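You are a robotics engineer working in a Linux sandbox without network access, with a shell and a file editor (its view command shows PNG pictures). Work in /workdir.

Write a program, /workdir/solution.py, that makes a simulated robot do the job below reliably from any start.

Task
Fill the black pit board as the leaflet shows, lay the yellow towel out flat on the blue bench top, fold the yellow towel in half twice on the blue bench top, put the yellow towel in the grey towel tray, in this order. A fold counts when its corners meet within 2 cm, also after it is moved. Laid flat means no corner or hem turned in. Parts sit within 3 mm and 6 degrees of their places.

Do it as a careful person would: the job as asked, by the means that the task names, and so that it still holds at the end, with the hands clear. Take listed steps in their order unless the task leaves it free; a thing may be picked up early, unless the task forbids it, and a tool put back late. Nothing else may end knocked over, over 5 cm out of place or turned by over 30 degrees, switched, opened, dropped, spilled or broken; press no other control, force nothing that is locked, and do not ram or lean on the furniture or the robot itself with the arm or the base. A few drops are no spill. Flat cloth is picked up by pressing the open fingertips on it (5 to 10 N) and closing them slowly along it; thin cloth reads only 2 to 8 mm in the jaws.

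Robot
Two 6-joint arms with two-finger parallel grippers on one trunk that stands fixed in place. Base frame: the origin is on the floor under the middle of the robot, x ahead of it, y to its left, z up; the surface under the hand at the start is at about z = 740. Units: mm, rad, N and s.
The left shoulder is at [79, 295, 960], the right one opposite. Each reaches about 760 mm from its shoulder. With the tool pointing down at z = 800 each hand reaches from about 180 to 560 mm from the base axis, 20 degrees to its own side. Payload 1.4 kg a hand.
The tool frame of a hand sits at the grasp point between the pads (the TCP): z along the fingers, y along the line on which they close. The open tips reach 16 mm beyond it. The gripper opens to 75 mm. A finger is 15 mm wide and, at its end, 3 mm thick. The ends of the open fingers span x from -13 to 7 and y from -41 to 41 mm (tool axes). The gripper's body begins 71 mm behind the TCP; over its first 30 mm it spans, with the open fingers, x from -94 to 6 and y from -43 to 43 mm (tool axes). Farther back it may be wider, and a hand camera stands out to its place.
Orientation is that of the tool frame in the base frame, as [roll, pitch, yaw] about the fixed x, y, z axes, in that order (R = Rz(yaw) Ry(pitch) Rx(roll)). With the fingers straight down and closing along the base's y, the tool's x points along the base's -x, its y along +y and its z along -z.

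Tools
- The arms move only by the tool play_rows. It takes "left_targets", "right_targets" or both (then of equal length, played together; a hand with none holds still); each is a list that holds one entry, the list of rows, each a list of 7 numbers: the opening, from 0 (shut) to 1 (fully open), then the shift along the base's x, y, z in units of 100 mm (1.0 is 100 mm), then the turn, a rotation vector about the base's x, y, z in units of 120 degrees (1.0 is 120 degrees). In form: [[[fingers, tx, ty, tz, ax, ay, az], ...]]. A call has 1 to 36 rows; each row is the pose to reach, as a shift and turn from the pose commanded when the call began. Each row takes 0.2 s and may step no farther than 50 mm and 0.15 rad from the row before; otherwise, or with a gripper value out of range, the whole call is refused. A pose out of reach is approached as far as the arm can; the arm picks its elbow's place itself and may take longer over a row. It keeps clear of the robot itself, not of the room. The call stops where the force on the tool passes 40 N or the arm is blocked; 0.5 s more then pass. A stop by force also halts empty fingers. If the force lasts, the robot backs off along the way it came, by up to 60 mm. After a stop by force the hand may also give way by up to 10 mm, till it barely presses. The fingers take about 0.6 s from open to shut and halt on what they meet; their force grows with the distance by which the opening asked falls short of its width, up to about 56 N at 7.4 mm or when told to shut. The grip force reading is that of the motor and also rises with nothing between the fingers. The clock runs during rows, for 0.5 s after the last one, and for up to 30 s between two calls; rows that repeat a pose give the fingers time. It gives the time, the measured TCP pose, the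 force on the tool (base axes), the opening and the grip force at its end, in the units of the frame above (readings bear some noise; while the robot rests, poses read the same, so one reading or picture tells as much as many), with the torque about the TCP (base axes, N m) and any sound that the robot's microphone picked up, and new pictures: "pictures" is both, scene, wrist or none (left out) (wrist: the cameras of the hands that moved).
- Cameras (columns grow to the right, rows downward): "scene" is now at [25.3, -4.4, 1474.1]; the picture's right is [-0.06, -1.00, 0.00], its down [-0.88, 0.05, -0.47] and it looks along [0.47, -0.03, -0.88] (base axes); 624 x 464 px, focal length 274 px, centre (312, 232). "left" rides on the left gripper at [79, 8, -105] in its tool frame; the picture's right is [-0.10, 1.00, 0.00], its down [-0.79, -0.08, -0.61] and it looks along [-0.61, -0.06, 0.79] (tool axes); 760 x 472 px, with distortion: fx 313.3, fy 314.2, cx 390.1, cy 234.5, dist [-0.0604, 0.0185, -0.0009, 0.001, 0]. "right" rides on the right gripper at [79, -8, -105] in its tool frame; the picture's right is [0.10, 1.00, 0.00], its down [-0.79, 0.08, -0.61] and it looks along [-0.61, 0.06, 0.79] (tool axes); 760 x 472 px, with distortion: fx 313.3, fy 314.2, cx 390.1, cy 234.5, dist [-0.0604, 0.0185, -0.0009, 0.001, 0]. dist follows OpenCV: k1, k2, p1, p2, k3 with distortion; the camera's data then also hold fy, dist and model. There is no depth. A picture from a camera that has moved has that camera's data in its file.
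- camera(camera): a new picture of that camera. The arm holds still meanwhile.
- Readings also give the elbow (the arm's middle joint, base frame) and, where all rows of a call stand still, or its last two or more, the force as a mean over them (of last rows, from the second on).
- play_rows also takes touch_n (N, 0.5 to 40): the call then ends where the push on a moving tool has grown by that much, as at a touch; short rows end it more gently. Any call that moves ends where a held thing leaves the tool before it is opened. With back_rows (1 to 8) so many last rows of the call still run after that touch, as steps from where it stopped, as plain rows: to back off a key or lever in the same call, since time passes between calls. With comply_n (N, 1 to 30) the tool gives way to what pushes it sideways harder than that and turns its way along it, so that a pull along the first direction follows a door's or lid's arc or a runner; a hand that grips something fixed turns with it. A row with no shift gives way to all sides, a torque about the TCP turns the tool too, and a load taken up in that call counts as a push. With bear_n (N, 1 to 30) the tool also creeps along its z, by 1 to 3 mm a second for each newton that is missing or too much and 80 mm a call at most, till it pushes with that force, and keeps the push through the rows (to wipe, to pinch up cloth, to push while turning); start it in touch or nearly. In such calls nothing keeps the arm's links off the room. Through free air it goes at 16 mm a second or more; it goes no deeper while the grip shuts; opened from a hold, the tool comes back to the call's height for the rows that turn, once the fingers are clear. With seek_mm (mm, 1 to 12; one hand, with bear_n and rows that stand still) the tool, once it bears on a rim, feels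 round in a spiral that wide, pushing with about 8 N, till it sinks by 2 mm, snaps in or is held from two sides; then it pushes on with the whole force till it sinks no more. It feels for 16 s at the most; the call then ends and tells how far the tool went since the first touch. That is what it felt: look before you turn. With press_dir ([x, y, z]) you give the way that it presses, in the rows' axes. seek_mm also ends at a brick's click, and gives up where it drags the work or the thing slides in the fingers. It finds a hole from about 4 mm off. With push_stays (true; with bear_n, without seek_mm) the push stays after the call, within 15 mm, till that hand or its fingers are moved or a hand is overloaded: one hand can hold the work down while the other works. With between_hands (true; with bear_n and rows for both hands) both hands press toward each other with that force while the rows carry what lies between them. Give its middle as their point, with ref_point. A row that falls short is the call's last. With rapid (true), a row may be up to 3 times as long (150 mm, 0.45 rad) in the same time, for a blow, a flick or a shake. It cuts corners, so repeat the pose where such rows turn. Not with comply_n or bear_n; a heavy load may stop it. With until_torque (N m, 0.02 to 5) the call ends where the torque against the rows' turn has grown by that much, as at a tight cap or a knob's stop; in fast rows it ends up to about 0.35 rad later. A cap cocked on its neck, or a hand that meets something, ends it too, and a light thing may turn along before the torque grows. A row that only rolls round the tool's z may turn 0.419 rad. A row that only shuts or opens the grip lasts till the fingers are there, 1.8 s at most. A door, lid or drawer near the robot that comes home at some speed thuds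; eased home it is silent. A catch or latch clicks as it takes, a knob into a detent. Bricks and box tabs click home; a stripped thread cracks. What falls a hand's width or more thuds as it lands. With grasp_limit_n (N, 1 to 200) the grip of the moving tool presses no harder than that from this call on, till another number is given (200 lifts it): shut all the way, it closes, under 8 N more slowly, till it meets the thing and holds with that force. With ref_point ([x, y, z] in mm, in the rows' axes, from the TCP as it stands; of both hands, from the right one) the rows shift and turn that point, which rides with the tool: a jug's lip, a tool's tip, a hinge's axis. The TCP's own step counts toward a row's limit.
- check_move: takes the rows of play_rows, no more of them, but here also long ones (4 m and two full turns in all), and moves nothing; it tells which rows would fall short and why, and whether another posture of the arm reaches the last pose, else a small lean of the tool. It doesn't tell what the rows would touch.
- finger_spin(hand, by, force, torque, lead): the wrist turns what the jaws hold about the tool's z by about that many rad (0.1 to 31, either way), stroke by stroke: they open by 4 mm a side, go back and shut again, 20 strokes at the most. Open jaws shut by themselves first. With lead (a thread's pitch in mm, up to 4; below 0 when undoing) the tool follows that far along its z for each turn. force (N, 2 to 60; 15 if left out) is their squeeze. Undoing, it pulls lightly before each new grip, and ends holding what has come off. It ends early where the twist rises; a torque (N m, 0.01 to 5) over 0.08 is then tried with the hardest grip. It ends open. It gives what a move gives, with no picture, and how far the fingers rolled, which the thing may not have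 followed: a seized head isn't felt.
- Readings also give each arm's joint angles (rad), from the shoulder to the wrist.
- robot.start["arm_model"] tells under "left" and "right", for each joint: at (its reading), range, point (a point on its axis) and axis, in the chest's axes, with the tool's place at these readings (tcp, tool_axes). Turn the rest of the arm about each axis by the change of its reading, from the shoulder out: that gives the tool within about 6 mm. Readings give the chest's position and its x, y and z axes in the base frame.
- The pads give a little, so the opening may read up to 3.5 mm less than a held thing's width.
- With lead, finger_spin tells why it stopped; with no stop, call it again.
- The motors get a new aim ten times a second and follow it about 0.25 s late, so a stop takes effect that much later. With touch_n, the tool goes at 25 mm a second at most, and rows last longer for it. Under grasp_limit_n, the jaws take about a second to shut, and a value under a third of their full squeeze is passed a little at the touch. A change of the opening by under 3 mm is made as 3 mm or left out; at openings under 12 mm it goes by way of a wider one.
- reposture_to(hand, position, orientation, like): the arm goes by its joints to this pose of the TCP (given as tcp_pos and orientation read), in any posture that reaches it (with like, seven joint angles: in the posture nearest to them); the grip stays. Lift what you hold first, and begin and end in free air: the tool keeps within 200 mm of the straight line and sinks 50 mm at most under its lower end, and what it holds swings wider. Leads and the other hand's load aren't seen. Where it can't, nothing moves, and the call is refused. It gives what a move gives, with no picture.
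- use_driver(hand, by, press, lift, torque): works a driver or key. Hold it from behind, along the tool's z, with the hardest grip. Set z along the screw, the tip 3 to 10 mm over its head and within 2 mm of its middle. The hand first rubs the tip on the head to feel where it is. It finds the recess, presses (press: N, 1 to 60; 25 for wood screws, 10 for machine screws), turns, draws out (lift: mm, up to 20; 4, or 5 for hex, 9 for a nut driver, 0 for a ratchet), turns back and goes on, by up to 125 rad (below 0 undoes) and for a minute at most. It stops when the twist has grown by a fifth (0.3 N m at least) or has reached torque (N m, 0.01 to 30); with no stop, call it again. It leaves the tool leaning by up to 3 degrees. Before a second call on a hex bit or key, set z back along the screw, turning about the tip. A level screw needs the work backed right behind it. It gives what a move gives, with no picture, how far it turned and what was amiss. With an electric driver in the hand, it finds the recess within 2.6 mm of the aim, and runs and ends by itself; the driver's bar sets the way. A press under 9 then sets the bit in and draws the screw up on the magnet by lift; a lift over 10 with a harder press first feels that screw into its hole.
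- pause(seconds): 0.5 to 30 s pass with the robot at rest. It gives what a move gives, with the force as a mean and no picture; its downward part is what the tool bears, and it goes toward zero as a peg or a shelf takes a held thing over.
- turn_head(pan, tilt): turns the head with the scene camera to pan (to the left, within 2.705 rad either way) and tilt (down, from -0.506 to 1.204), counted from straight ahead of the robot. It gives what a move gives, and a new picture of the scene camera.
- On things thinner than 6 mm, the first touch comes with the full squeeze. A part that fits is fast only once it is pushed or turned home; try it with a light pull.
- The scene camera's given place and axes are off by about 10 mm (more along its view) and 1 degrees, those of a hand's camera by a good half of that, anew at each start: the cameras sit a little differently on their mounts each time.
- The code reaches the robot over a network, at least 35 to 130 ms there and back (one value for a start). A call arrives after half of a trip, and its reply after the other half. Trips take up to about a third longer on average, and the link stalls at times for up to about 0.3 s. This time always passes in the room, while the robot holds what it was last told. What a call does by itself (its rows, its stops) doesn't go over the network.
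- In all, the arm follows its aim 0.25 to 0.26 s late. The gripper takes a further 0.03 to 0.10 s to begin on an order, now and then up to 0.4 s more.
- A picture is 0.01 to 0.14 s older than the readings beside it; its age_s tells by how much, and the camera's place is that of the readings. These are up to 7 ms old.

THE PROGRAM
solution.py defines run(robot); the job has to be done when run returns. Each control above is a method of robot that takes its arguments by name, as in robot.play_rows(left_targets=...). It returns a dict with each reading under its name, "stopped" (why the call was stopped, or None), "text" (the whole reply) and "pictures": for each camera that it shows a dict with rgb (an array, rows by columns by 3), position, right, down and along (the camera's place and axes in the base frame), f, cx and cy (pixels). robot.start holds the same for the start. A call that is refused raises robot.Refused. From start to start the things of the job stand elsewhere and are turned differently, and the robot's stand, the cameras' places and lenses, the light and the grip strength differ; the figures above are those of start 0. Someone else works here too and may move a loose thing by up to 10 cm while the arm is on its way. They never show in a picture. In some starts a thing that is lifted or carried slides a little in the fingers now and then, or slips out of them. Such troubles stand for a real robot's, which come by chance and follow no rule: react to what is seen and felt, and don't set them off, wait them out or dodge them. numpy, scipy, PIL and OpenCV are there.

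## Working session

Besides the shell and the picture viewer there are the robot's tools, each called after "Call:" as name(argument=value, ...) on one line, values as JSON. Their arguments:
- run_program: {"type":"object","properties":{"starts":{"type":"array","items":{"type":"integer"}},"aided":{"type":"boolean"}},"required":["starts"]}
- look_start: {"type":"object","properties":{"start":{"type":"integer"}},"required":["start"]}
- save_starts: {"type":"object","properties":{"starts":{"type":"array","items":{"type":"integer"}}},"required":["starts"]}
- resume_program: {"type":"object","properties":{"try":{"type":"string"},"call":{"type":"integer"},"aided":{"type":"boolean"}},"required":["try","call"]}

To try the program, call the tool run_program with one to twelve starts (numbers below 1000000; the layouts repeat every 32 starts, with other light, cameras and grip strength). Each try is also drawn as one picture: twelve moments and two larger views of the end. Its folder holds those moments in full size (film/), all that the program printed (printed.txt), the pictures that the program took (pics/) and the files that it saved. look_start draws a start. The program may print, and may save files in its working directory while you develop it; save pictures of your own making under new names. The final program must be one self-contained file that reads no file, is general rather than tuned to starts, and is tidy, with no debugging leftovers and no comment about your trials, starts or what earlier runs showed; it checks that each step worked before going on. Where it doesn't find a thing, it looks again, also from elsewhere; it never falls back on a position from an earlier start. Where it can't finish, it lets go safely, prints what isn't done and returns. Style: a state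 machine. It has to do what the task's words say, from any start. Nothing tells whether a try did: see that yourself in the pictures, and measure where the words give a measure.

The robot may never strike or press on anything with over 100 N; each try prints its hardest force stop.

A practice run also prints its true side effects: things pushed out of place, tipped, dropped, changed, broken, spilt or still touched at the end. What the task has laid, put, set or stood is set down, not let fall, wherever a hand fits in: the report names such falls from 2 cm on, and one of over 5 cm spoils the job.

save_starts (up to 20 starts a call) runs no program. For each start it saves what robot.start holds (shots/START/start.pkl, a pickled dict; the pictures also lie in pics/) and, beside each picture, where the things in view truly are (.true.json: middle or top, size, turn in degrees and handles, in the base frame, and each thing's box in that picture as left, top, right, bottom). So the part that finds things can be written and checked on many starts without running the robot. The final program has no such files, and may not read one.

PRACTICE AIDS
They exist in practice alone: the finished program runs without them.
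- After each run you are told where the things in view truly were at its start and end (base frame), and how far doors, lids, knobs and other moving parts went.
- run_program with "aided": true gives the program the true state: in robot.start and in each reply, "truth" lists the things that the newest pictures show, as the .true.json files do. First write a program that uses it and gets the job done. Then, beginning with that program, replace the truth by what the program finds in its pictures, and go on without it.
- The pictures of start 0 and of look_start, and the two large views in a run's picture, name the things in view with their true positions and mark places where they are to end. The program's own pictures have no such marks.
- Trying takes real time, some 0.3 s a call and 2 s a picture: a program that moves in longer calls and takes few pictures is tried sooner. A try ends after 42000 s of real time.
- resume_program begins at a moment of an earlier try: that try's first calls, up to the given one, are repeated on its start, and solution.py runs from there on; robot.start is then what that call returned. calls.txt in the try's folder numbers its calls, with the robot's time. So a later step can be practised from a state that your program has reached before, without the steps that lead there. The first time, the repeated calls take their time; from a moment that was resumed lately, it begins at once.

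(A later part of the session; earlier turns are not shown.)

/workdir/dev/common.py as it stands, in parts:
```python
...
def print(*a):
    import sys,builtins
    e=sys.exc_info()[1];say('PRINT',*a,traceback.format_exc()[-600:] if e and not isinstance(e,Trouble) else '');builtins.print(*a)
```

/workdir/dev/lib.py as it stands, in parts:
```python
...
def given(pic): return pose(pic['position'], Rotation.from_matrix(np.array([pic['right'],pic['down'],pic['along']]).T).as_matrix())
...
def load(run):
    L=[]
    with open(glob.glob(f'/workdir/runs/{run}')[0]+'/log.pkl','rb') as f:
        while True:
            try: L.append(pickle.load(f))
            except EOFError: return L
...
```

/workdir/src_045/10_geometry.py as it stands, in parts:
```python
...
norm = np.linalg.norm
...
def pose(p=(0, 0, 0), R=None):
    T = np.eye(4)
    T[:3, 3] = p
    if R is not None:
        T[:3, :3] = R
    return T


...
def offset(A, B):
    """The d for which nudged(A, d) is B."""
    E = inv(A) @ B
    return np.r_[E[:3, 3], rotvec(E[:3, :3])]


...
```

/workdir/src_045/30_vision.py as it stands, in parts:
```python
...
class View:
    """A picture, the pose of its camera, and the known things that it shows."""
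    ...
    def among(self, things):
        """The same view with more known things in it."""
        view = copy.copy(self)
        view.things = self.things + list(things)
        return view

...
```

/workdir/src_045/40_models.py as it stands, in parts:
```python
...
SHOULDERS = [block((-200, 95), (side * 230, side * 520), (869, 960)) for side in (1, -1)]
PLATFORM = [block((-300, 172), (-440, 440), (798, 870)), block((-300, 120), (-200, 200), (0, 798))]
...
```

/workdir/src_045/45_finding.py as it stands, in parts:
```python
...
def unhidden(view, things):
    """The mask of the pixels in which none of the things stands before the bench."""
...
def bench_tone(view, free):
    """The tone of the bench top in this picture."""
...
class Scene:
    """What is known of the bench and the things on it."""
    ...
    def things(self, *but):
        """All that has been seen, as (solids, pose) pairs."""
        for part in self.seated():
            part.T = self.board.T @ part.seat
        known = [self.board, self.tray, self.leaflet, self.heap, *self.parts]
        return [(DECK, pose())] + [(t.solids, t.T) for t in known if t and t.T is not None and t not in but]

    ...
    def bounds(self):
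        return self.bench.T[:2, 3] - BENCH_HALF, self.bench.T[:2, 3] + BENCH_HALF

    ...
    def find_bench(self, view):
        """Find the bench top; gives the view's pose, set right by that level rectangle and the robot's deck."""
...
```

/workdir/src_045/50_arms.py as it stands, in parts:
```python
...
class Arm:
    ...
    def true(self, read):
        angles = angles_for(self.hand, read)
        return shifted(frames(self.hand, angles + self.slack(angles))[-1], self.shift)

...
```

```bash
cd /workdir; sed -n 18,135p src/80_towel.py; cat dev/lib.py dev/pics.py dev/replay.py
```

```text
RUN_UP = 60  # the bench that a hanging hem needs before the line on which it is to lie

# Where the upper corners go in the first fold, from the lower ones (ahead, left). They are set aside because they
# become the inner layer, which has the shorter way round the second fold.
CORNER_OFFSETS = np.array([[-10.5, 8.5, 0], [-15.0, 8.5, 0]])
DRAWING_HEIGHT = 52
DRAWING_ROLLS = (32, 16, 0, 0, 0, 0, 0, 0)
CENTRING = ((0.2, 36, 28), (0.7, 36, 12), (1.1, 22, 0))  # share of the way, height, roll

Place = collections.namedtuple("Place", "cost middle turn")


def square(middle, turn, side=SHEET):
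    """A square's corners, anticlockwise from the near left one."""
    return middle + side / 2 * np.array([[-1, 1, 0], [-1, -1, 0], [1, -1, 0], [1, 1, 0]]) @ rz(turn).T


def strip_of(sheet, setback, sidestep):
    """The corners of the strip that a sheet gives, when its hems come to lie so far behind and beside the near one."""
    left = unit(sheet[0] - sheet[1])
    ahead = np.cross(left, UP)
    hems = (sheet[0] + sheet[1]) / 2 + setback * ahead + sidestep * left
    return hems + SHEET / 2 * np.array([left, -left, ahead - left, ahead + left])


def curve(*controls):
    """Points along a cubic Bezier curve, and its bearing at each."""
    t = np.array([0, 0.1, 0.25, 0.4, 0.55, 0.7, 0.82, 0.92, 1])[:, None]
    a, b, c, d = controls
    first, second = ((1 - t) ** 2 * p + 2 * t * (1 - t) * q + t**2 * r for p, q, r in ((a, b, c), (b, c, d)))
    return first + t * (second - first), np.array([bearing(way) for way in second - first])


def is_flat(towel, slack=0):
    sides = norm(sides_of(towel.quad()), axis=1)
    return towel.area > SHEET * (SHEET - 5 - slack) and towel.flaw() < 12 and abs(sides - SHEET).max() < 10 + slack


def is_strip(towel):
    sides = norm(sides_of(towel.quad()), axis=1) - np.array([1, 0.5, 1, 0.5]) * SHEET
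    return 0.48 < towel.area / SHEET**2 < 0.54 and towel.flaw() < 18 and abs(sides).max() < 16


def is_stack(towel, slack=0):
    sides = norm(sides_of(towel.quad()), axis=1)
    fills = 0.23 < towel.area / SHEET**2 < 0.31 + slack / 500
    return fills and towel.flaw() < 16 + slack and abs(sides - 154).max() < 19 + slack


def lies_in(tray, towel):
    return (abs(apply(inv(tray.T), towel.rim)[:, :2]) < [122, 117]).all()


def way_in(tray, stack):
    """The shift that takes a stack to the tray's middle. Being thick, it shows farther off than it lies."""
    return tray.spot()[0] - stack.mean(0) + [8, 0, 0]


def off_centre(tray, stack):
    return abs(way_in(tray, stack) @ tray.T[:3, :3]).max()


class Folder:
    """Plans the two folds and the way into the tray.

    The first fold leaves a strip with its open side towards the robot. The second carries the strip's right end over
    to the left one, so that the stack's closed nose faces the tray.
    """

    def __init__(self, stroker):
        self.stroker, self.scene, self.arms = stroker, stroker.scene, stroker.arms

    def first_fold(self, hem, goal):
        """The Route for letting the sheet hang by the ends of its near hem, and laying it down double up to a goal."""
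        left = unit(hem[0] - hem[1])
        ahead, strokes = np.cross(left, UP), {}
        for hand, corner, end in zip(("left", "right"), hem, goal):
            inset = -INSET * SIDE[hand] * left
            stops = scoop(corner + inset, -ahead, HEM)
            points = [stops[1].point + s * ahead + UP * z for s, z in ((30, 110), (40, 220))]
            points += [end + inset + s * ahead + UP * z for s, z in FOLD_LAYING]
            strokes[self.arms[hand]] = [(0, stops + [Stop(point, stops[0].heading, rad(FOLD_ROLL)) for point in points])]
        return self.stroker.plan(strokes, HEM)

    def see_corners(self, towel, guesses):
        """The ends of the towel's near hem, if it lies straight and square at its full length; else None."""
        ends = [towel and towel.corner(guess, bearing(guesses[0] - guesses[1])) for guess in guesses]
        found = all(end is not None for end in ends) and -20 < norm(ends[0] - ends[1]) - SHEET < 10
        return np.array(ends) if found and towel.waviness(ends) < 9 else None

    def fold(self, strip):
        """Make the first fold. Once its lower half lies, the head sees where the held corners have to go."""
        stroker, sheet = self.stroker, self.scene.towel.quad()
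        hem, goal = self.see_corners(self.scene.towel, sheet[:2]), strip[:2]
        paths = stroker.pinch(self.first_fold(sheet[:2] if hem is None else hem, goal), HEM)
        for attempt in range(3):
            stroker.carry(part_of(paths, 2 if attempt else 0, 3), 0.6, rest=2)
            stroker.carry(part_of(paths, 3, 7), 0.5)
            lower = self.see_corners(Patch.seen(stroker.rig.head_view(), *self.scene.bounds()), goal)
            if lower is not None:
                shifts = lower - goal + CORNER_OFFSETS @ rz(bearing(lower[0] - lower[1]) - math.pi / 2).T
                closing = {arm: [shifted(T, d) for T in paths[arm][7:]] for arm, d in zip(paths, shifts)}
                return stroker.lay(closing, HEM)
        raise Trouble("the towel's lower half does not lie straight")

    def second_fold(self, strip):
        """The Route for carrying the strip's right end over onto the left one, after drawing it aside if need be."""
        lead, other = (strip[1] + strip[2]) / 2, (strip[0] + strip[3]) / 2
        along, choices = unit(other - lead), []
        taking = scoop(lead, -along, END)
        start, goal = at_height(taking[1].point, BENCH), other - 34.5 * along + 5 * unit(strip[0] - strip[3])
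        for roll, draw in ((55, 0), (45, 0), (35, 0), (45, 50), (35, 50), (35, 100), (35, 150)):
            stops = [Stop(start - draw * along + UP * 22, taking[0].heading, taking[1].roll)] * (draw > 0)
            for angle in np.radians([35, 70, 110, 145, 180]):
                point = start + (goal - start) * (1 - math.cos(angle)) / 2 - draw * along
                height = 7 + 100 * math.sin(angle) + 4.5 * angle
                stops.append(Stop(point + UP * height, taking[0].heading, min(rad(roll), 0.4 * angle)))
            choices.append(((55 - roll) / 5 + draw / 15, taking + stops))
import glob, pickle, json, time, os, sys
for _f in sorted(glob.glob('/workdir/src/[0-9]*.py')):
    exec(compile(open(_f).read(), _f, 'exec'))
np.set_printoptions(precision=2, suppress=True, linewidth=170)
def given(pic): return pose(pic['position'], Rotation.from_matrix(np.array([pic['right'],pic['down'],pic['along']]).T).as_matrix())
def read_pose(d,h): return pose(d[h+'_tcp_pos'],Rotation.from_euler('xyz',d[h+'_orientation']).as_matrix())
def draw(view, fits, scale=2, crop=True):
    im=cv2.resize(view.rgb[...,::-1].astype(np.uint8),None,fx=scale,fy=scale,interpolation=cv2.INTER_CUBIC); allp=[]
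    for f in fits:
        for v,o,uv,cl in f.edges:
            if v is not view: continue
            pr=v.project(apply(f.T,o.points)); ok=(abs(((pr-uv)*o.normal).sum(1))<1.2)&(cl>0); allp.append(pr)
            for p,k in zip(pr,ok): cv2.circle(im,tuple(np.round(((p+.5)*scale-.5)*4).astype(int).tolist()),4,(0,255,0) if k else (255,0,255),-1,cv2.LINE_AA,2)
    if crop and allp and len(np.vstack(allp)):
        a=np.vstack(allp);lo=np.maximum((a.min(0)-15)*scale,0).astype(int);hi=((a.max(0)+15)*scale).astype(int);im=im[lo[1]:hi[1],lo[0]:hi[0]]
    return im[::-1,::-1].copy() if view.size[0]==760 else im
def sheet(ims,out,cols,w,h):
    rows=-(-len(ims)//cols);M=np.zeros((rows*h,cols*w,3),np.uint8)
    for k,i in enumerate(ims):
        s=min(w/i.shape[1],h/i.shape[0]);i=cv2.resize(i,(max(1,int(i.shape[1]*s)),max(1,int(i.shape[0]*s))),interpolation=cv2.INTER_AREA if s<1 else cv2.INTER_CUBIC)
        M[k//cols*h:k//cols*h+i.shape[0],k%cols*w:k%cols*w+i.shape[1]]=i
    cv2.imwrite(out,M)
def hull_dist(view,solid_pts,T,uv_flat):
    l=apply(inv(view.T)@T,solid_pts);f=l[:,:2]/l[:,2:]*view.focal[0]
    r=cv2.convexHull(f.astype(np.float32),returnPoints=False).ravel();a=f[r];n=unit(np.roll(a,-1,0)-a)[:,::-1]*[1,-1]
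    return (uv_flat@n.T-(a*n).sum(1)).max(1)
def flat_of(view,uv):
    l=view.rays(uv)@view.T[:3,:3];return l[:,:2]/l[:,2:]*view.focal[0]
def finger_solids(w): return [Solid(p.points+[0,s*w/2,0],BLACK) for s in (1,-1) for p in FINGERS[s]]+PALM
def mount_of(h,pics):
    """camera pose in the tool frame from pictures of equal opening"""
    V=[View(p,CAMERA_MOUNT[h]) for p,w in pics];S=finger_solids(pics[0][1])
    G=[pose(-CAMERA_MOUNT[h][:3,2]*d) for d in range(-30,36,5)]
    T0=max((slide(v,S,G,50,behind=ANY_BACKDROP)[0] for v in V[:3]),key=lambda a:a[0])[1]
    f=Fit(V,S,pose(T0[:3,3]),[8,8,10,.3,.3,.3],prior=np.eye(4),reaches=(12,8,5,3,2),behind=ANY_BACKDROP)
    return inv(f.T)@CAMERA_MOUNT[h],f
def load(run):
    L=[]
    with open(glob.glob(f'/workdir/runs/{run}')[0]+'/log.pkl','rb') as f:
        while True:
            try: L.append(pickle.load(f))
            except EOFError: return L
def track(run,h,lo,hi):
    """integrated command vs reading"""
    L=load(run);s=int(run.split('start')[1])%32;C=None
    for n,(c,k,r,st) in enumerate(L,1):
        if h+'_tcp_pos' not in r: continue
        rd=read_pose(r,h)
        if C is None: C=read_pose(pickle.load(open(f'/workdir/shots/{s}/start.pkl','rb')),h)
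        rows=k.get(h+'_targets',[[]])[0];step=np.zeros(3)
        if rows: w=np.array(rows[-1]);step=w[1:4]*100;C=pose(C[:3,3]+step,rotm(w[4:]*rad(120))@C[:3,:3])
        if r.get('stopped'): C=rd
        if lo<=n<=hi: print(n,c[:4],len(rows),'t%.1f'%r['time'],'step',step.round(1),'read',rd[:3,3].round(1),'lag',(rd[:3,3]-C[:3,3]).round(1),'F',r[h+'_ft_force'],'w',r[h+'_gripper_width'],'STOP' if r.get('stopped') else '')
"""pics.py cols run:call ... : the pictures of those (1-based) log entries; run:a-b for a range"""
exec(open('/workdir/dev/lib.py').read())
ims=[];cols=int(sys.argv[1]);C={}
for a in sys.argv[2:]:
    run,n=a.split(':');L=C.setdefault(run,None) or load(run);C[run]=L;lo,hi=(n.split('-')*2)[:2] if '-' in n else (n,n)
    for k in range(int(lo),int(hi)+1):
        for name,p in L[k-1][2].get('pictures',{}).items():
            im=p['rgb'][...,::-1];im=(im if name=='scene' else im[::-1,::-1]).copy();cv2.putText(im,f'{run[-3:]} #{k} {name}',(4,22),0,.8,(0,255,255),2);ims.append(im)
W=1600//cols;sheet(ims,'/workdir/tmp/a.png',cols,W,int(W*.62));print(len(ims))
"""python dev/replay.py RUN N [srcdir] : replays the first N calls of a logged try, pickles the Job at the next call or at the first setback after it"""
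import sys,glob,pickle,os
RUN,N=sys.argv[1],int(sys.argv[2]);SRC=sys.argv[3] if len(sys.argv)>3 else 'src'
for _f in sorted(glob.glob(f'/workdir/{SRC}/[0-9]*.py')): exec(compile(open(_f).read(),_f,'exec'))
L=[]
with open(f'/workdir/runs/{RUN}/log.pkl','rb') as f:
    while True:
        try: L.append(pickle.load(f))
        except EOFError: break
class Done(BaseException): pass
class R:
    class Refused(Exception): pass
    n=0
    start=pickle.load(open(f'/workdir/shots/{int(RUN.split("start")[1])%32}/start.pkl','rb'))
    def __getattr__(s,c):
        def f(**k):
            if R.n>=N: raise Done
            c0,k0,r,st=L[R.n];R.n+=1
            if c0!=c: print('DIVERGED',R.n,c0,c);raise Done
            return r
        return f
J=Job(R())
def stop(s): raise Done
if len(L)==N: Job.recover=lambda s,f=Job.recover:stop(s) if R.n>=N else f(s)
try: J.run()
except Done: pass
if len(sys.argv)>4: J.scene.find_towel(View(L[N-1][2]["pictures"]["scene"],pose(L[N-1][2]["pictures"]["scene"]["position"],np.array([L[N-1][2]["pictures"]["scene"][k] for k in ("right","down","along")]).T)@J.rig.head_error))
J.rig.robot=None;J.stage=J.stage.__name__
pickle.dump(J,open(f'/workdir/tmp/job_{RUN}_{N}.pkl','wb'));print('saved',R.n)
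```

```bash
cd /workdir; ls runs/045_start516/ runs/045_start516/pics | head -60; head -c 3000 runs/045_start516/printed.txt; head -50 runs/045_start516/calls.txt | cut -c1-160
```

```text
runs/045_start516/:
calls.txt
film
film.png
log.pkl
log.txt
pics
printed.txt
solution.py

runs/045_start516/pics:
000_left.json
000_left.png
000_right.json
000_right.png
000_scene.json
000_scene.png
002_scene.json
002_scene.png
003_left.json
003_left.png
004_right.json
004_right.png
005_scene.json
005_scene.png
007_scene.json
007_scene.png
010_scene.json
010_scene.png
011_left.json
011_left.png
012_right.json
012_right.png
013_scene.json
013_scene.png
015_scene.json
015_scene.png
018_scene.json
018_scene.png
019_left.json
019_left.png
020_right.json
020_right.png
021_scene.json
021_scene.png
023_scene.json
023_scene.png
026_scene.json
026_scene.png
027_left.json
027_left.png
028_right.json
028_right.png
029_scene.json
029_scene.png
031_scene.json
031_scene.png
034_scene.json
034_scene.png
035_left.json
Setback: the pit board is not to be seen.
Setback: the pit board is not to be seen.
Setback: the pit board is not to be seen.
Setback: the pit board is not to be seen.
Setback: the bench's edges are unclear.
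Setback: the pit board is not to be seen.
Setback: the pit board is not to be seen.
Setback: the pit board is not to be seen.
Setback: the pit board is not to be seen.
Setback: the towel is not where it was seen.
Setback: a pinch has not taken the layers it should.
Setback: the towel is not where it was seen.
Setback: a pinch has not taken the layers it should.
Setback: a pinch has not taken the layers it should.
Setback: a pinch has not taken the layers it should.
Setback: the towel is not where it was seen.
Setback: the towel is not where it was seen.
Not done: the towel is not folded twice; the towel is not in the tray, or the tray is not back in its place.
1 3.5 s play_rows
2 4.7 s turn_head
3 4.8 s camera
4 5.0 s camera
5 5.3 s camera
6 6.3 s play_rows
7 6.4 s camera
8 8.1 s play_rows
9 8.9 s play_rows
10 10.1 s turn_head
11 10.2 s camera
12 10.4 s camera
13 10.7 s camera
14 11.7 s play_rows
15 11.8 s camera
16 13.2 s play_rows
17 14.2 s play_rows
18 15.3 s turn_head
19 15.5 s camera
20 15.7 s camera
21 15.9 s camera
22 16.9 s play_rows
23 17.0 s camera
24 18.5 s play_rows
25 19.4 s play_rows
26 20.5 s turn_head
27 20.7 s camera
28 20.9 s camera
29 21.1 s camera
30 22.1 s play_rows
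31 22.2 s camera
32 23.7 s play_rows
33 24.6 s play_rows
34 25.7 s turn_head
35 25.9 s camera
36 26.1 s camera
37 26.3 s camera
38 27.2 s play_rows
39 28.1 s play_rows
40 29.3 s turn_head
41 29.4 s camera
42 29.6 s camera
43 29.9 s camera
44 30.9 s play_rows
45 31.0 s camera
46 32.4 s play_rows
47 33.3 s play_rows
48 34.4 s turn_head
49 34.6 s camera
50 34.8 s camera
```

```bash
cd /workdir; cat > tmp/h516.py <<'E'
exec(open('/workdir/dev/lib.py').read())
L=load('045_start516')
ims=[]
for n,(c,k,r,st) in enumerate(L[:90],1):
    if c=='camera' and k.get('camera')=='scene' and L[n-2][0]=='camera':
        p=r['pictures']['scene'];v=View(p,given(p))
        v.things=[(SHOULDERS,pose())]
        sc=Scene()
        try:
            T=sc.find_bench(v);e=offset(v.T,T)
            print(n,'bench',sc.bounds(),'err',e[:3],np.degrees(e[3:]))
        except Trouble as t: print(n,t)
        if len(ims)<2: ims.append(p['rgb'][...,::-1].copy())
cv2.imwrite('/workdir/tmp/a.png',cv2.resize(np.hstack(ims),None,fx=1.3,fy=1.3))
E
python tmp/h516.py; grep -n "def head_view" -A16 src/50_arms.py; ls shots/4; python - <<'E'
import json,glob
for f in glob.glob('/workdir/shots/4/pics/*scene.true.json'):
    d=json.load(open(f)); print(str(d)[:1800])
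E
```

```text
5 bench (array([ 199.09, -867.34]), array([899.09, 432.66])) err [-0.03 26.05 21.27] [-1.16  6.24 -1.96]
13 bench (array([ 192.92, -911.4 ]), array([892.92, 388.6 ])) err [-2.92 32.82 40.12] [-1.14  8.57 -2.85]
21 bench (array([ 192.47, -925.91]), array([892.47, 374.09])) err [-1.73 34.23 42.21] [-2.06  8.74 -3.04]
29 bench (array([ 198.36, -927.09]), array([898.36, 372.91])) err [ 2.42 27.71 45.22] [-1.77  8.8  -2.64]
37 the bench's edges are unclear
43 bench (array([ 197.54, -911.1 ]), array([897.54, 388.9 ])) err [-2.18 29.68 42.8 ] [-1.91  8.3  -2.9 ]
51 bench (array([ 198.51, -916.  ]), array([898.51, 384.  ])) err [ 1.98 27.1  40.39] [-1.8   8.28 -2.48]
59 bench (array([ 193.09, -922.4 ]), array([893.09, 377.6 ])) err [ 4.8  28.91 38.98] [-1.37  8.74 -2.61]
67 bench (array([ 193.28, -841.64]), array([893.28, 458.36])) err [-6.04 26.76  9.22] [-1.44  5.26 -1.94]
75 bench (array([ 243.59, -807.28]), array([943.59, 492.72])) err [ -2.73 -10.45  24.68] [-0.8   3.69 -1.25]
233:    def head_view(self):
234-        picture = self.call("camera", camera="scene")["pictures"]["scene"]
235-        axes = Rotation.from_matrix(np.array([picture["right"], picture["down"], picture["along"]]).T).as_matrix()
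236-        return View(picture, pose(picture["position"], axes) @ self.head_error)
237-
238-
239-def within_reach(arm, start, goal):
240-    """The last pose on the straight line to a goal that the arm can take."""
241-    return [start, *itertools.takewhile(lambda T: arm.leeway(T) > -0.02, line(start, goal))][-1]
242-
243-
244-def pose_along(nodes, place):
245-    k = min(int(place), len(nodes) - 2)
246-    return between(nodes[k], nodes[k + 1], place - k)
247-
248-
249-def as_row(start, T, width):
pics
start.pkl
{'time_s': 0.0, 'things': [{'name': 'black pit board', 'centre': [594.0, 250.0, 763.0], 'size': [236.0, 148.0, 46.0], 'yaw': -104.0, 'tilt': 0, 'foot_top_z': [740.0, 786.0], 'box': [206, 168, 290, 220]}, {'name': 'red wheel nut', 'centre': [509.0, 493.0, 750.0], 'size': [46.0, 46.0, 20.0], 'yaw': -66.0, 'tilt': 0, 'foot_top_z': [740.0, 760.0], 'box': [160, 202, 176, 217]}, {'name': 'red wheel nut', 'centre': [367.0, 432.0, 750.0], 'size': [46.0, 46.0, 20.0], 'yaw': -178.0, 'tilt': 0, 'foot_top_z': [740.0, 760.0], 'box': [163, 243, 181, 259]}, {'name': 'blue wheel nut', 'centre': [468.0, 60.0, 750.0], 'size': [46.0, 46.0, 20.0], 'yaw': 163.0, 'tilt': 0, 'foot_top_z': [740.0, 760.0], 'box': [296, 221, 311, 237]}, {'name': 'blue wheel nut', 'centre': [331.0, -16.0, 750.0], 'size': [46.0, 46.0, 20.0], 'yaw': 155.0, 'tilt': 0, 'foot_top_z': [740.0, 760.0], 'box': [318, 264, 335, 282]}, {'name': 'wheel nut socket', 'centre': [407.0, 325.0, 761.0], 'size': [50.0, 51.0, 42.0], 'yaw': -37.0, 'tilt': 0, 'foot_top_z': [740.0, 782.0], 'box': [201, 230, 221, 250]}, {'name': 'orange paint marker', 'centre': [319.0, -450.0, 747.0], 'size': [16.0, 18.0, 126.0], 'yaw': -2.0, 'tilt': 90, 'foot_top_z': [735.0, 759.0], 'box': [463, 282, 515, 293]}, {'name': 'green valve tool', 'centre':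 [281.0, -227.0, 746.0], 'size': [13.0, 13.0, 92.0], 'yaw': 165.0, 'tilt': 90, 'foot_top_z': [740.0, 753.0], 'box': [388, 291, 425, 300]}, {'name': 'tyre pressure tester', 'centre': [364.0, -334.0, 747.0], 'size': [17.0, 23.0, 128.0], 'yaw': -7.0, 'tilt': 89, 'foot_top_z': [735.0, 759.0], 'box': [418, 264, 467, 275]}, {'name': 'yellow towel', 'centre': [507.0, -131.0, 760.0], 'corners': [[419.0, -198.0, 743.0], [618.0, -178.0, 745.0], [670.0, -127.0, 743.0], [453.0, -37.0, 769.0]], 'top_z': 812.0, 'own_corne
```

View /workdir/tmp/a.png

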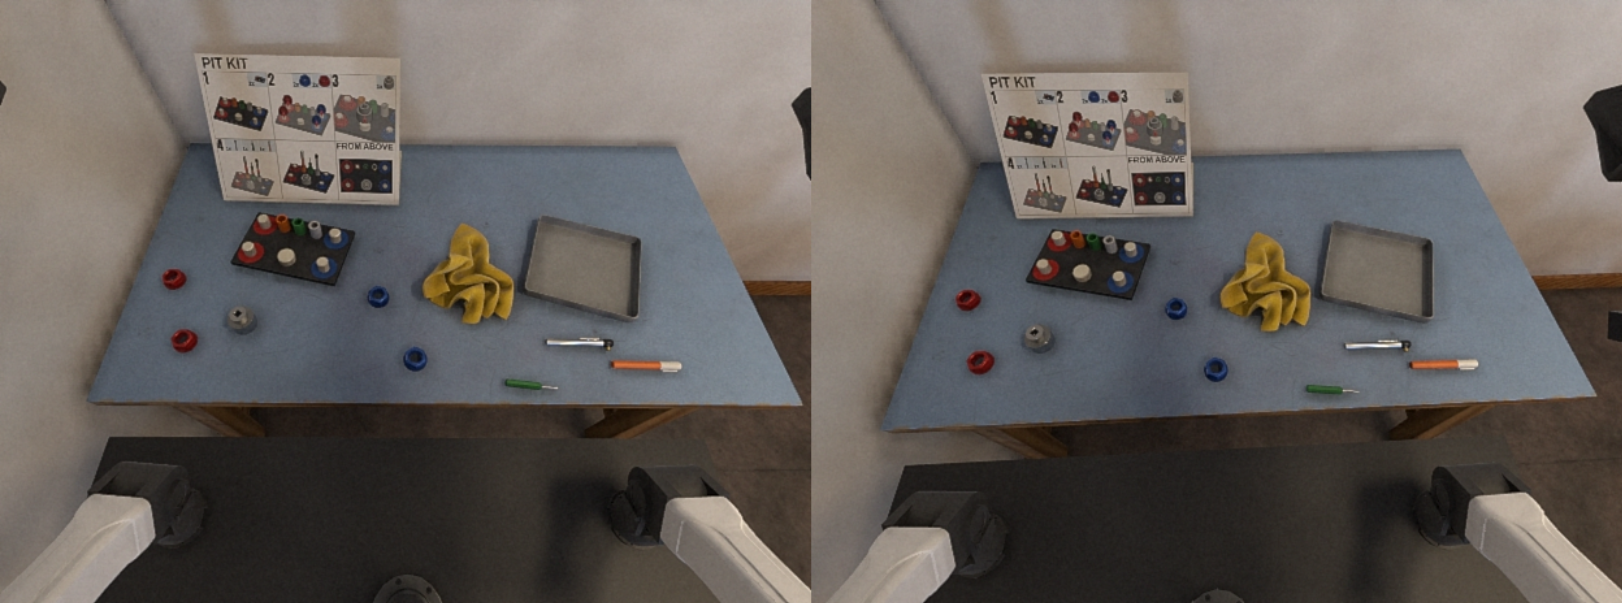

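```bash
cd /workdir; grep -n "def tone" -A8 src/30_vision.py; grep -n "class View" -A45 src/30_vision.py; cat > tmp/h516b.py <<'E'
exec(open('/workdir/dev/lib.py').read())
L=load('045_start516')
p=L[4][2]['pictures']['scene'];v=View(p,given(p));v.things=[(SHOULDERS,pose())]
sc=Scene();view=v.among(sc.things()+[(PLATFORM,pose())]);free=unhidden(view,view.things)
bt=bench_tone(view,free);print(bt)
d=norm((view.tones-bt)[...,1:],axis=2)
for u,w in ((100,290),(130,220),(160,130),(200,290),(300,200),(400,140),(560,280),(60,200),(400,60),(600,180),(300,400),(600,330),(320,325)): print(u,w,view.tones[w-2:w+3,u-2:u+3].mean((0,1)),d[w-2:w+3,u-2:u+3].mean())
cv2.imwrite('/workdir/tmp/a.png',np.hstack([(d<.13)*255,np.clip(d*600,0,255)]).astype(np.uint8))
E
python tmp/h516b.py
```

```text
4:def tone(rgb):
5-    """Brightness and two colour ratios on a log scale, so that contrasts outlast the light."""
6-    log = np.log(np.asarray(rgb, np.float32) + 10)
7-    return np.stack([0.6 * log.mean(-1), log[..., 0] - log[..., 1], log[..., 2] - log[..., 1]], -1)
8-
9-
10-class Solid:
11-    """A convex piece of a thing. With no colour it only hides what lies behind it; a shiny one has vague rims."""
12-
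74:class View:
75-    """A picture, the pose of its camera, and the known things that it shows."""
76-
77-    def __init__(self, picture, T, things=()):
78-        self.rgb = picture["rgb"].astype(np.float32)
79-        self.tones = tone(cv2.GaussianBlur(self.rgb, (0, 0), 0.7))
80-        self.size = np.array(self.rgb.shape[1::-1])
81-        self.focal = np.array([picture["f"], picture.get("fy", picture["f"])])
82-        self.centre = np.array([picture["cx"], picture["cy"]]) - 0.5
83-        self.dist = np.array(picture.get("dist", np.zeros(5)), float)
84-        self.T = T
85-        self.things = list(things)
86-
87-    @property
88-    def eye(self):
89-        return self.T[:3, 3]
90-
91-    def among(self, things):
92-        """The same view with more known things in it."""
93-        view = copy.copy(self)
94-        view.things = self.things + list(things)
95-        return view
96-
97-    def pixels(self, local):
98-        """Pixels of points given in the camera's axes."""
99-        xy = local[..., :2] / np.maximum(local[..., 2:], 1e-3)
100-        x, y = xy[..., 0], xy[..., 1]
101-        r2 = np.minimum(x * x + y * y, 3.0)
102-        k1, k2, p1, p2, k3 = self.dist
103-        bend = 1 + r2 * (k1 + r2 * (k2 + r2 * k3))
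104-        u = x * bend + 2 * p1 * x * y + p2 * (r2 + 2 * x * x)
105-        v = y * bend + 2 * p2 * x * y + p1 * (r2 + 2 * y * y)
106-        return np.stack([u, v], -1) * self.focal + self.centre
107-
108-    def project(self, points):
109-        return self.pixels((np.asarray(points, float) - self.eye) @ self.T[:3, :3])
110-
111-    def rays(self, uv):
112-        flat = ((np.asarray(uv, float) - self.centre) / self.focal).reshape(-1, 1, 2)
113-        xy = cv2.undistortPoints(flat, np.eye(3), self.dist).reshape(-1, 2)
114-        return (unit(np.c_[xy, np.ones(len(xy))]) @ self.T[:3, :3].T).reshape(np.shape(uv)[:-1] + (3,))
115-
116-    def on_plane(self, uv, z):
117-        rays = self.rays(uv)
118-        return self.eye + rays * (z - self.eye[2]) / np.minimum(rays[..., 2:], -1e-3)
119-
[ 2.8  -0.06  0.08]
100 290 [ 2.79 -0.07  0.09] 0.021751188
130 220 [ 2.26  0.87 -0.01] 0.9310123
160 130 [ 2.59 -0.09  0.11] 0.04347773
200 290 [ 2.78 -0.07  0.08] 0.016514372
300 200 [ 2.77 -0.03  0.08] 0.026910277
400 140 [ 2.87 -0.06  0.09] 0.014748791
560 280 [ 2.97 -0.07  0.06] 0.0203189
60 200 [ 2.97  0.07 -0.07] 0.19504869
400 60 [ 3.05  0.06 -0.04] 0.1622864
600 180 [ 2.93  0.12 -0.12] 0.26814517
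300 400 [ 2.27  0.07 -0.05] 0.1802747
600 330 [ 2.56  0.19 -0.16] 0.34652814
320 325 [ 2.26  0.17 -0.1 ] 0.2913387
```

View /workdir/tmp/a.png

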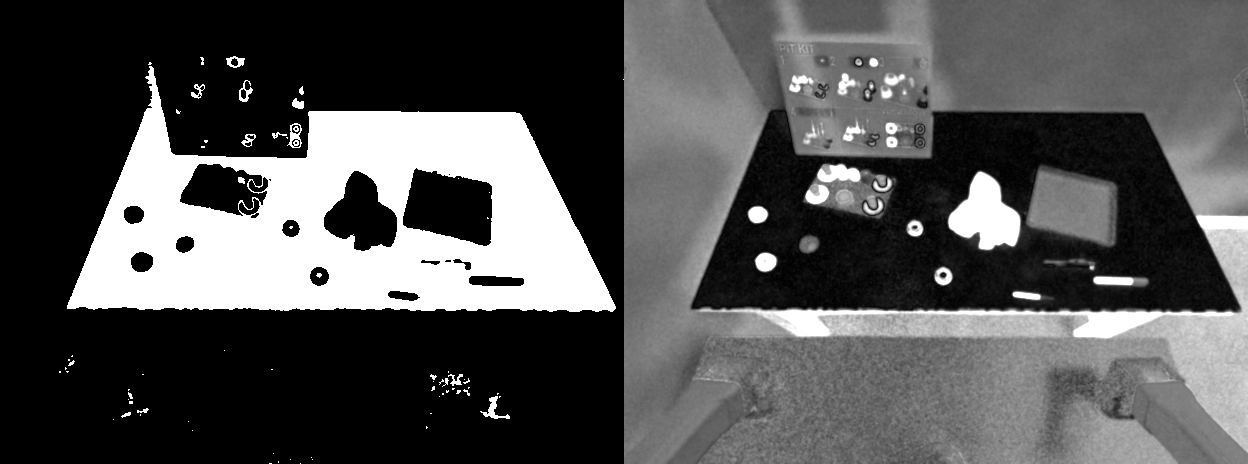

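```bash
cd /workdir; cat dev/sub.py; grep -n "class Fit" -A62 src/30_vision.py; ls runs | wc -l; ls shots | wc -l; ls runs | sed 's/_.*//' | uniq -c | tail -15
```

```text
def sub(f,a,b):
    f='/workdir/'+(f if '.' in f else 'src/'+f+'.py');s=open(f).read();assert s.count(a)==1,(f,s.count(a),a);open(f,'w').write(s.replace(a,b))
def span(f,a,b,new):
    """replace from the start of a up to the start of b"""
    f='/workdir/'+(f if '.' in f else 'src/'+f+'.py');s=open(f).read();assert s.count(a)==1,(f,s.count(a),a);i=s.index(a);j=s.index(b,i+1) if b else len(s);open(f,'w').write(s[:i]+new+s[j:])
222:class Fit:
223-    """The pose of a thing that best explains its outlines in some views.
224-
225-    The prior is a pose and the spread, in its own axes, of three shifts (mm) and turns (degrees).
226-    """
227-
228-    def __init__(self, views, solids, T, spread, prior=None, reaches=(8, 5, 3, 2, 2), behind=None):
229-        prior = T if prior is None else prior
230-        stiffness = np.diag(1 / (np.array(spread) * [1, 1, 1, rad(1), rad(1), rad(1)]) ** 2)
231-        self.T, self.share, self.count, self.cov, self.edges = T, 0.0, 0, inv(stiffness), []
232-        for reach in reaches:
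233-            self.edges = []
234-            for view in views:
235-                outline = Outline(view, solids, self.T, behind=behind)
236-                found, clarity = outline.search(view, reach)
237-                self.edges.append((view, outline, outline.uv + found[:, None] * outline.normal, clarity))
238-            clarity = np.concatenate([edge[3] for edge in self.edges])
239-            if (clarity > 0).sum() < 8:
240-                self.share = 0.0
241-                return
242-            for _ in range(3):
243-                miss = self.misses(self.T)
244-                steps = np.diag([0.01, 0.01, 0.01, 1e-4, 1e-4, 1e-4])
245-                J = np.array([(self.misses(nudged(self.T, d)) - miss) / d.sum() for d in steps]).T
246-                weight = clarity / (1 + (miss / (0.3 * reach)) ** 2) ** 2
247-                information = (J.T * weight) @ J + stiffness
248-                pull = J.T @ (weight * miss) - stiffness @ offset(self.T, prior)
249-                self.T = nudged(self.T, -np.linalg.solve(information, pull))
250-            agree = (abs(self.misses(self.T)) < 1.2) & (clarity > 0)
251-            self.share, self.count, self.cov = agree.mean(), int(agree.sum()), inv(information)
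252-
253-    def misses(self, T):
254-        misses = [(v.project(apply(T, o.points)) - uv) * o.normal / o.vagueness[:, None] for v, o, uv, _ in self.edges]
255-        return np.vstack(misses).sum(1)
256-
257-
167
32
      1 031
      1 032
      1 033
      1 034
      4 035
     12 036
      2 037
     12 038
     12 039
     12 040
     12 041
     12 042
      1 043
      1 044
     12 045
```

```bash
cd /workdir; cat src/50_arms.py
```

```text
# ---------------------------------------------------------------- the arms and their motion

FULL_OPENING = 75.0
JOINT_WEIGHTS = np.array([3.0, 3.0, 2.5, 1.5, 1.0, 0.8])


def finger_points():
    """Points on the left finger's skin, with its pad at y = 0."""
    points = []
    for z in (16, 10, 3, -5, -14, -24, -35, -46, -58, -70):
        edge, thin = (np.interp(-z, (-16, 2.4, 27, 55), v) for v in ((-5.5, -21, -43, -58), (2, 4.2, 10, 20)))
        thick = np.interp(-z, (-16, 12, 48), (3, 7, 22))
        shares = np.linspace(0, 1, 2 + int((8 - edge) / 14))
        points += [[edge + s * (8 - edge), thin + s * (thick - thin), z, 0] for s in shares]
        points += [[edge, 0, z, 0], [8, 0, z, 0]]
    return np.array(points, float)


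FINGER_BALLS = finger_points()
HAND_BALLS = np.array(
    [[x, y, -87, 21] for x in (-78, -44, -10) for y in (-27, 0, 27)]
    + [[-44, 0, -125, 47], [-44, 0, -166, 50], [25, 0, -115, 16], [55, 0, -115, 16], [87, 0, -115, 22]],
    float,
)


def hand_balls(width):
    finger = FINGER_BALLS + [0, width / 2, 0, 0]
    return np.vstack([finger, finger * [1, -1, 1, 1], HAND_BALLS])


def placed(T, balls):
    """Balls, given as rows of x, y, z and radius, moved by T."""
    return np.c_[apply(T, balls[:, :3]), balls[:, 3]]


def gap(balls, things, most=80.0):
    """The least distance between some balls and (solids, pose) pairs."""
    for solids, T in things:
        local = (balls[:, :3] - T[:3, 3]) @ T[:3, :3]
        low, high = (local - balls[:, 3:]).min(0), (local + balls[:, 3:]).max(0)
        for solid in solids:
            if np.maximum(low - solid.high, solid.low - high).max() < most:
                beyond = [local @ solid.planes[:, :3].T + solid.planes[:, 3], local - solid.high, solid.low - local]
                most = min(most, (np.hstack(beyond).max(1) - balls[:, 3]).min())
    return most


def gap_between(balls, others):
    return (cdist(balls[:, :3], others[:, :3]) - balls[:, 3:] - others[:, 3]).min()


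def elbow_room(hand, T):
    """How far a hand stays from its own shoulder and upper arm."""
    base, elbow = (F[:3, 3] for F in frames(hand, angles_for(hand, T))[:2])
    upper_arm = np.c_[np.linspace(base, elbow, 7), np.full(7, 48)]
    column = np.c_[np.linspace(shoulder(hand), shoulder(hand) - UP * 90, 4), np.full(4, 62)]
    return gap_between(placed(T, HAND_BALLS), np.vstack([upper_arm, column]))


def between(A, B, share):
    turn = rotm(share * rotvec(B[:3, :3] @ A[:3, :3].T))
    return pose(A[:3, 3] + share * (B[:3, 3] - A[:3, 3]), turn @ A[:3, :3])


def strides(A, B):
    """How many rows at full speed lie between two poses."""
    d = offset(A, B)
    return max(norm(d[:3]) / 45, norm(d[3:]) / 0.135)


def line(A, B, steps=8):
    return [between(A, B, share) for share in np.linspace(0, 1, steps + 1)[1:]]


class Arm:
    """What an arm reads and was told, how its true pose differs from that, and what it holds."""

    def __init__(self, hand, reply):
        self.hand = hand
        self.offsets, self.sag, self.shift = np.zeros(6), np.full(3, rad(0.3)), np.zeros(3)
        self.mount = CAMERA_MOUNT[hand]
        self.opening, self.held, self.hold, self.measures = FULL_OPENING, None, None, []
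        self.note(reply)
        self.aim = self.read

    def note(self, reply):
        turn = Rotation.from_euler("xyz", reply[self.hand + "_orientation"]).as_matrix()
        self.read = pose(reply[self.hand + "_tcp_pos"], turn)
        self.angles = angles_for(self.hand, self.read)
        self.width = reply[self.hand + "_gripper_width"]
        self.force = np.array(reply[self.hand + "_ft_force"])

    def slack(self, angles):
        """How far the true joint angles lie from the ones that are read."""
        return self.offsets + np.r_[0, self.sag * weight_torques(angles), 0, 0]

    def true(self, read):
        angles = angles_for(self.hand, read)
        return shifted(frames(self.hand, angles + self.slack(angles))[-1], self.shift)

    def angles_at(self, T):
        """The joint angles that are read at a true pose."""
        angles = angles_for(self.hand, shifted(T, -self.shift))
        return angles - self.slack(angles - self.slack(angles))

    def reading_at(self, T):
        return frames(self.hand, self.angles_at(T))[-1]

    @property
    def T(self):
        return self.true(self.read)

    def leeway(self, T):
        """How far the joints are from their limits at a true pose (rad)."""
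        angles = self.angles_at(T)
        return min((angles - LOWEST).min(), (HIGHEST - angles).min())

    def distance(self, T):
        """How far the joints have to turn to get to a pose."""
        return norm((self.angles_at(T) - self.angles) * JOINT_WEIGHTS)

    def sweep(self, A, B, steps=None):
        """The true poses on the way from A to B when all joints turn evenly."""
        a, b = (angles_for(self.hand, shifted(T, -self.shift)) for T in (A, B))
        shares = np.linspace(0, 1, 1 + (steps or max(2, math.ceil(abs(b - a) @ [16, 16, 12, 7, 5, 4]))))[1:]
        return [shifted(frames(self.hand, a + share * (b - a))[-1], self.shift) for share in shares]

    def balls(self, T, width=None, loaded=True):
        """Balls that cover the arm, and what it holds, at a true pose."""
        parts = [hand_balls(max(self.width, self.opening) if width is None else width)]
        if loaded and self.held is not None:
            parts.append(placed(self.hold, self.held.balls))
        angles = angles_for(self.hand, shifted(T, -self.shift))
        base, elbow, wrist = (F[:3, 3] + self.shift for F in frames(self.hand, angles)[:3])
        links = [[*(elbow + s * (wrist - elbow)), 55] for s in (0, 0.25, 0.5, 0.75, 1)] + [[*(base + elbow) / 2, 55]]
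        return np.vstack([placed(T, np.vstack(parts)), links])


class Rig:
    """Plays paths of true tool poses on the robot and takes its pictures."""

    def __init__(self, robot):
        self.robot = robot
        self.arms = {hand: Arm(hand, robot.start) for hand in SIDE}
        self.head_error = np.eye(4)

    def call(self, control, **arguments):
        try:
            reply = getattr(self.robot, control)(**arguments)
        except self.robot.Refused as refusal:
            raise Trouble(f"the robot refused a move: {refusal}")
        for arm in self.arms.values():
            if arm.hand + "_tcp_pos" in reply:
                arm.note(reply)
        return reply

    def play(self, paths, speed=1.0, rest=0, trust=0.0, **options):
        """Follow paths of equal length in step; tells whether the robot stopped short.

        With trust 1 the rows count from where the arms were read, which takes out their lag.
        """
        nodes = {}
        if any(arm.leeway(T) < -0.15 for arm in paths for T in paths[arm]):
            raise Trouble("a pose is out of reach")
        for arm, path in paths.items():
            arm.aim = between(arm.aim, arm.read, trust)
            nodes[arm] = [arm.aim] + [arm.reading_at(T) for T in path]
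        lengths = np.max([[strides(A, B) for A, B in zip(n, n[1:])] for n in nodes.values()], axis=0)
        run = np.r_[0, np.cumsum(lengths + 1e-6)]
        count = max(1, math.ceil(run[-1] / speed - 0.01))
        marks = np.linspace(0, 1, count + 1)[1:]
        if count > 2:
            marks = np.cumsum(np.r_[0.5, np.ones(count - 1), 0.5]) / count
        places = np.interp(np.r_[marks, np.ones(rest)] * run[-1], run, np.arange(len(run)))
        rows = {arm: [pose_along(n, place) for place in places] for arm, n in nodes.items()}
        for first in range(0, len(places), 36):
            if self.send({arm: r[first : first + 36] for arm, r in rows.items()}, **options):
                return True
        return False

    def send(self, rows, openings=None, **options):
        for arm, poses in rows.items():
            widths = openings[arm] if openings else [arm.opening] * len(poses)
            options[arm.hand + "_targets"] = [[as_row(arm.aim, T, w) for T, w in zip(poses, widths)]]
        reply = self.call("play_rows", pictures="none", **options)
        stopped = reply["stopped"] or "out of reach" in reply["text"]
        for arm, poses in rows.items():
            arm.aim = arm.read if stopped else poses[-1]
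        return stopped

    def straight(self, goals, speed=1.0, **options):
        return self.play({arm: line(arm.true(arm.aim), T) for arm, T in goals.items()}, speed, **options)

    def settle(self, goals, within=1.0, tries=3, speed=0.5):
        """Go straight to nearby poses and correct the lag of the soft joints."""
        for _ in range(tries):
            if all(norm(offset(arm.T, T) * [1, 1, 1, 60, 60, 60]) < within for arm, T in goals.items()):
                return
            if self.play({arm: line(arm.T, T) for arm, T in goals.items()}, speed, trust=1.0):
                raise Trouble("the arm met something")

    def grip(self, openings, rows=1, **options):
        """Set the jaws, in so many even steps."""
        steps = {arm: np.linspace(arm.opening, width, rows + 1)[1:] for arm, width in openings.items()}
        for arm, width in openings.items():
            arm.opening = width
        return self.send({arm: [arm.aim] * rows for arm in openings}, steps, **options)

    def press(self, arms, force, rows, **options):
        """Creep down till the hands bear with a force; the aims are unknown until they lift again."""
        return self.send({arm: [arm.aim] * rows for arm in arms}, bear_n=force, press_dir=[0, 0, -1], **options)

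    def ease_off(self, arm):
        """Take the load off a hand that presses, till it begins to rise."""
        height = arm.T[2, 3]
        for _ in range(6):
            if arm.T[2, 3] < height + 1:
                self.send({arm: [shifted(arm.aim, UP * 8)]})
        arm.aim = arm.read

    def lift(self, shifts):
        """Raise hands that press on something, and take the aims from where they come to rest."""
        starts = {arm: arm.true(arm.aim) for arm in shifts}
        self.play({arm: [within_reach(arm, T, shifted(T, shifts[arm]))] for arm, T in starts.items()}, 0.4)
        for arm in shifts:
            arm.aim = arm.read

    def hand_view(self, arm):
        picture = self.call("camera", camera=arm.hand)["pictures"][arm.hand]
        return View(picture, arm.T @ arm.mount, gripper(arm.T, arm.width))

    def head_view(self):
        picture = self.call("camera", camera="scene")["pictures"]["scene"]
        axes = Rotation.from_matrix(np.array([picture["right"], picture["down"], picture["along"]]).T).as_matrix()
        return View(picture, pose(picture["position"], axes) @ self.head_error)


def within_reach(arm, start, goal):
    """The last pose on the straight line to a goal that the arm can take."""
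    return [start, *itertools.takewhile(lambda T: arm.leeway(T) > -0.02, line(start, goal))][-1]


def pose_along(nodes, place):
    k = min(int(place), len(nodes) - 2)
    return between(nodes[k], nodes[k + 1], place - k)


def as_row(start, T, width):
    turn = rotvec(T[:3, :3] @ start[:3, :3].T) / rad(120)
    return [float(v) for v in (min(1, max(0, width / FULL_OPENING)), *(T[:3, 3] - start[:3, 3]) / 100, *turn)]


def parked(hand):
    """A pose in which the arm hides nothing of the bench from the head."""
    return tool([280, 300 * SIDE[hand], 1300], 0, rad(90))
```

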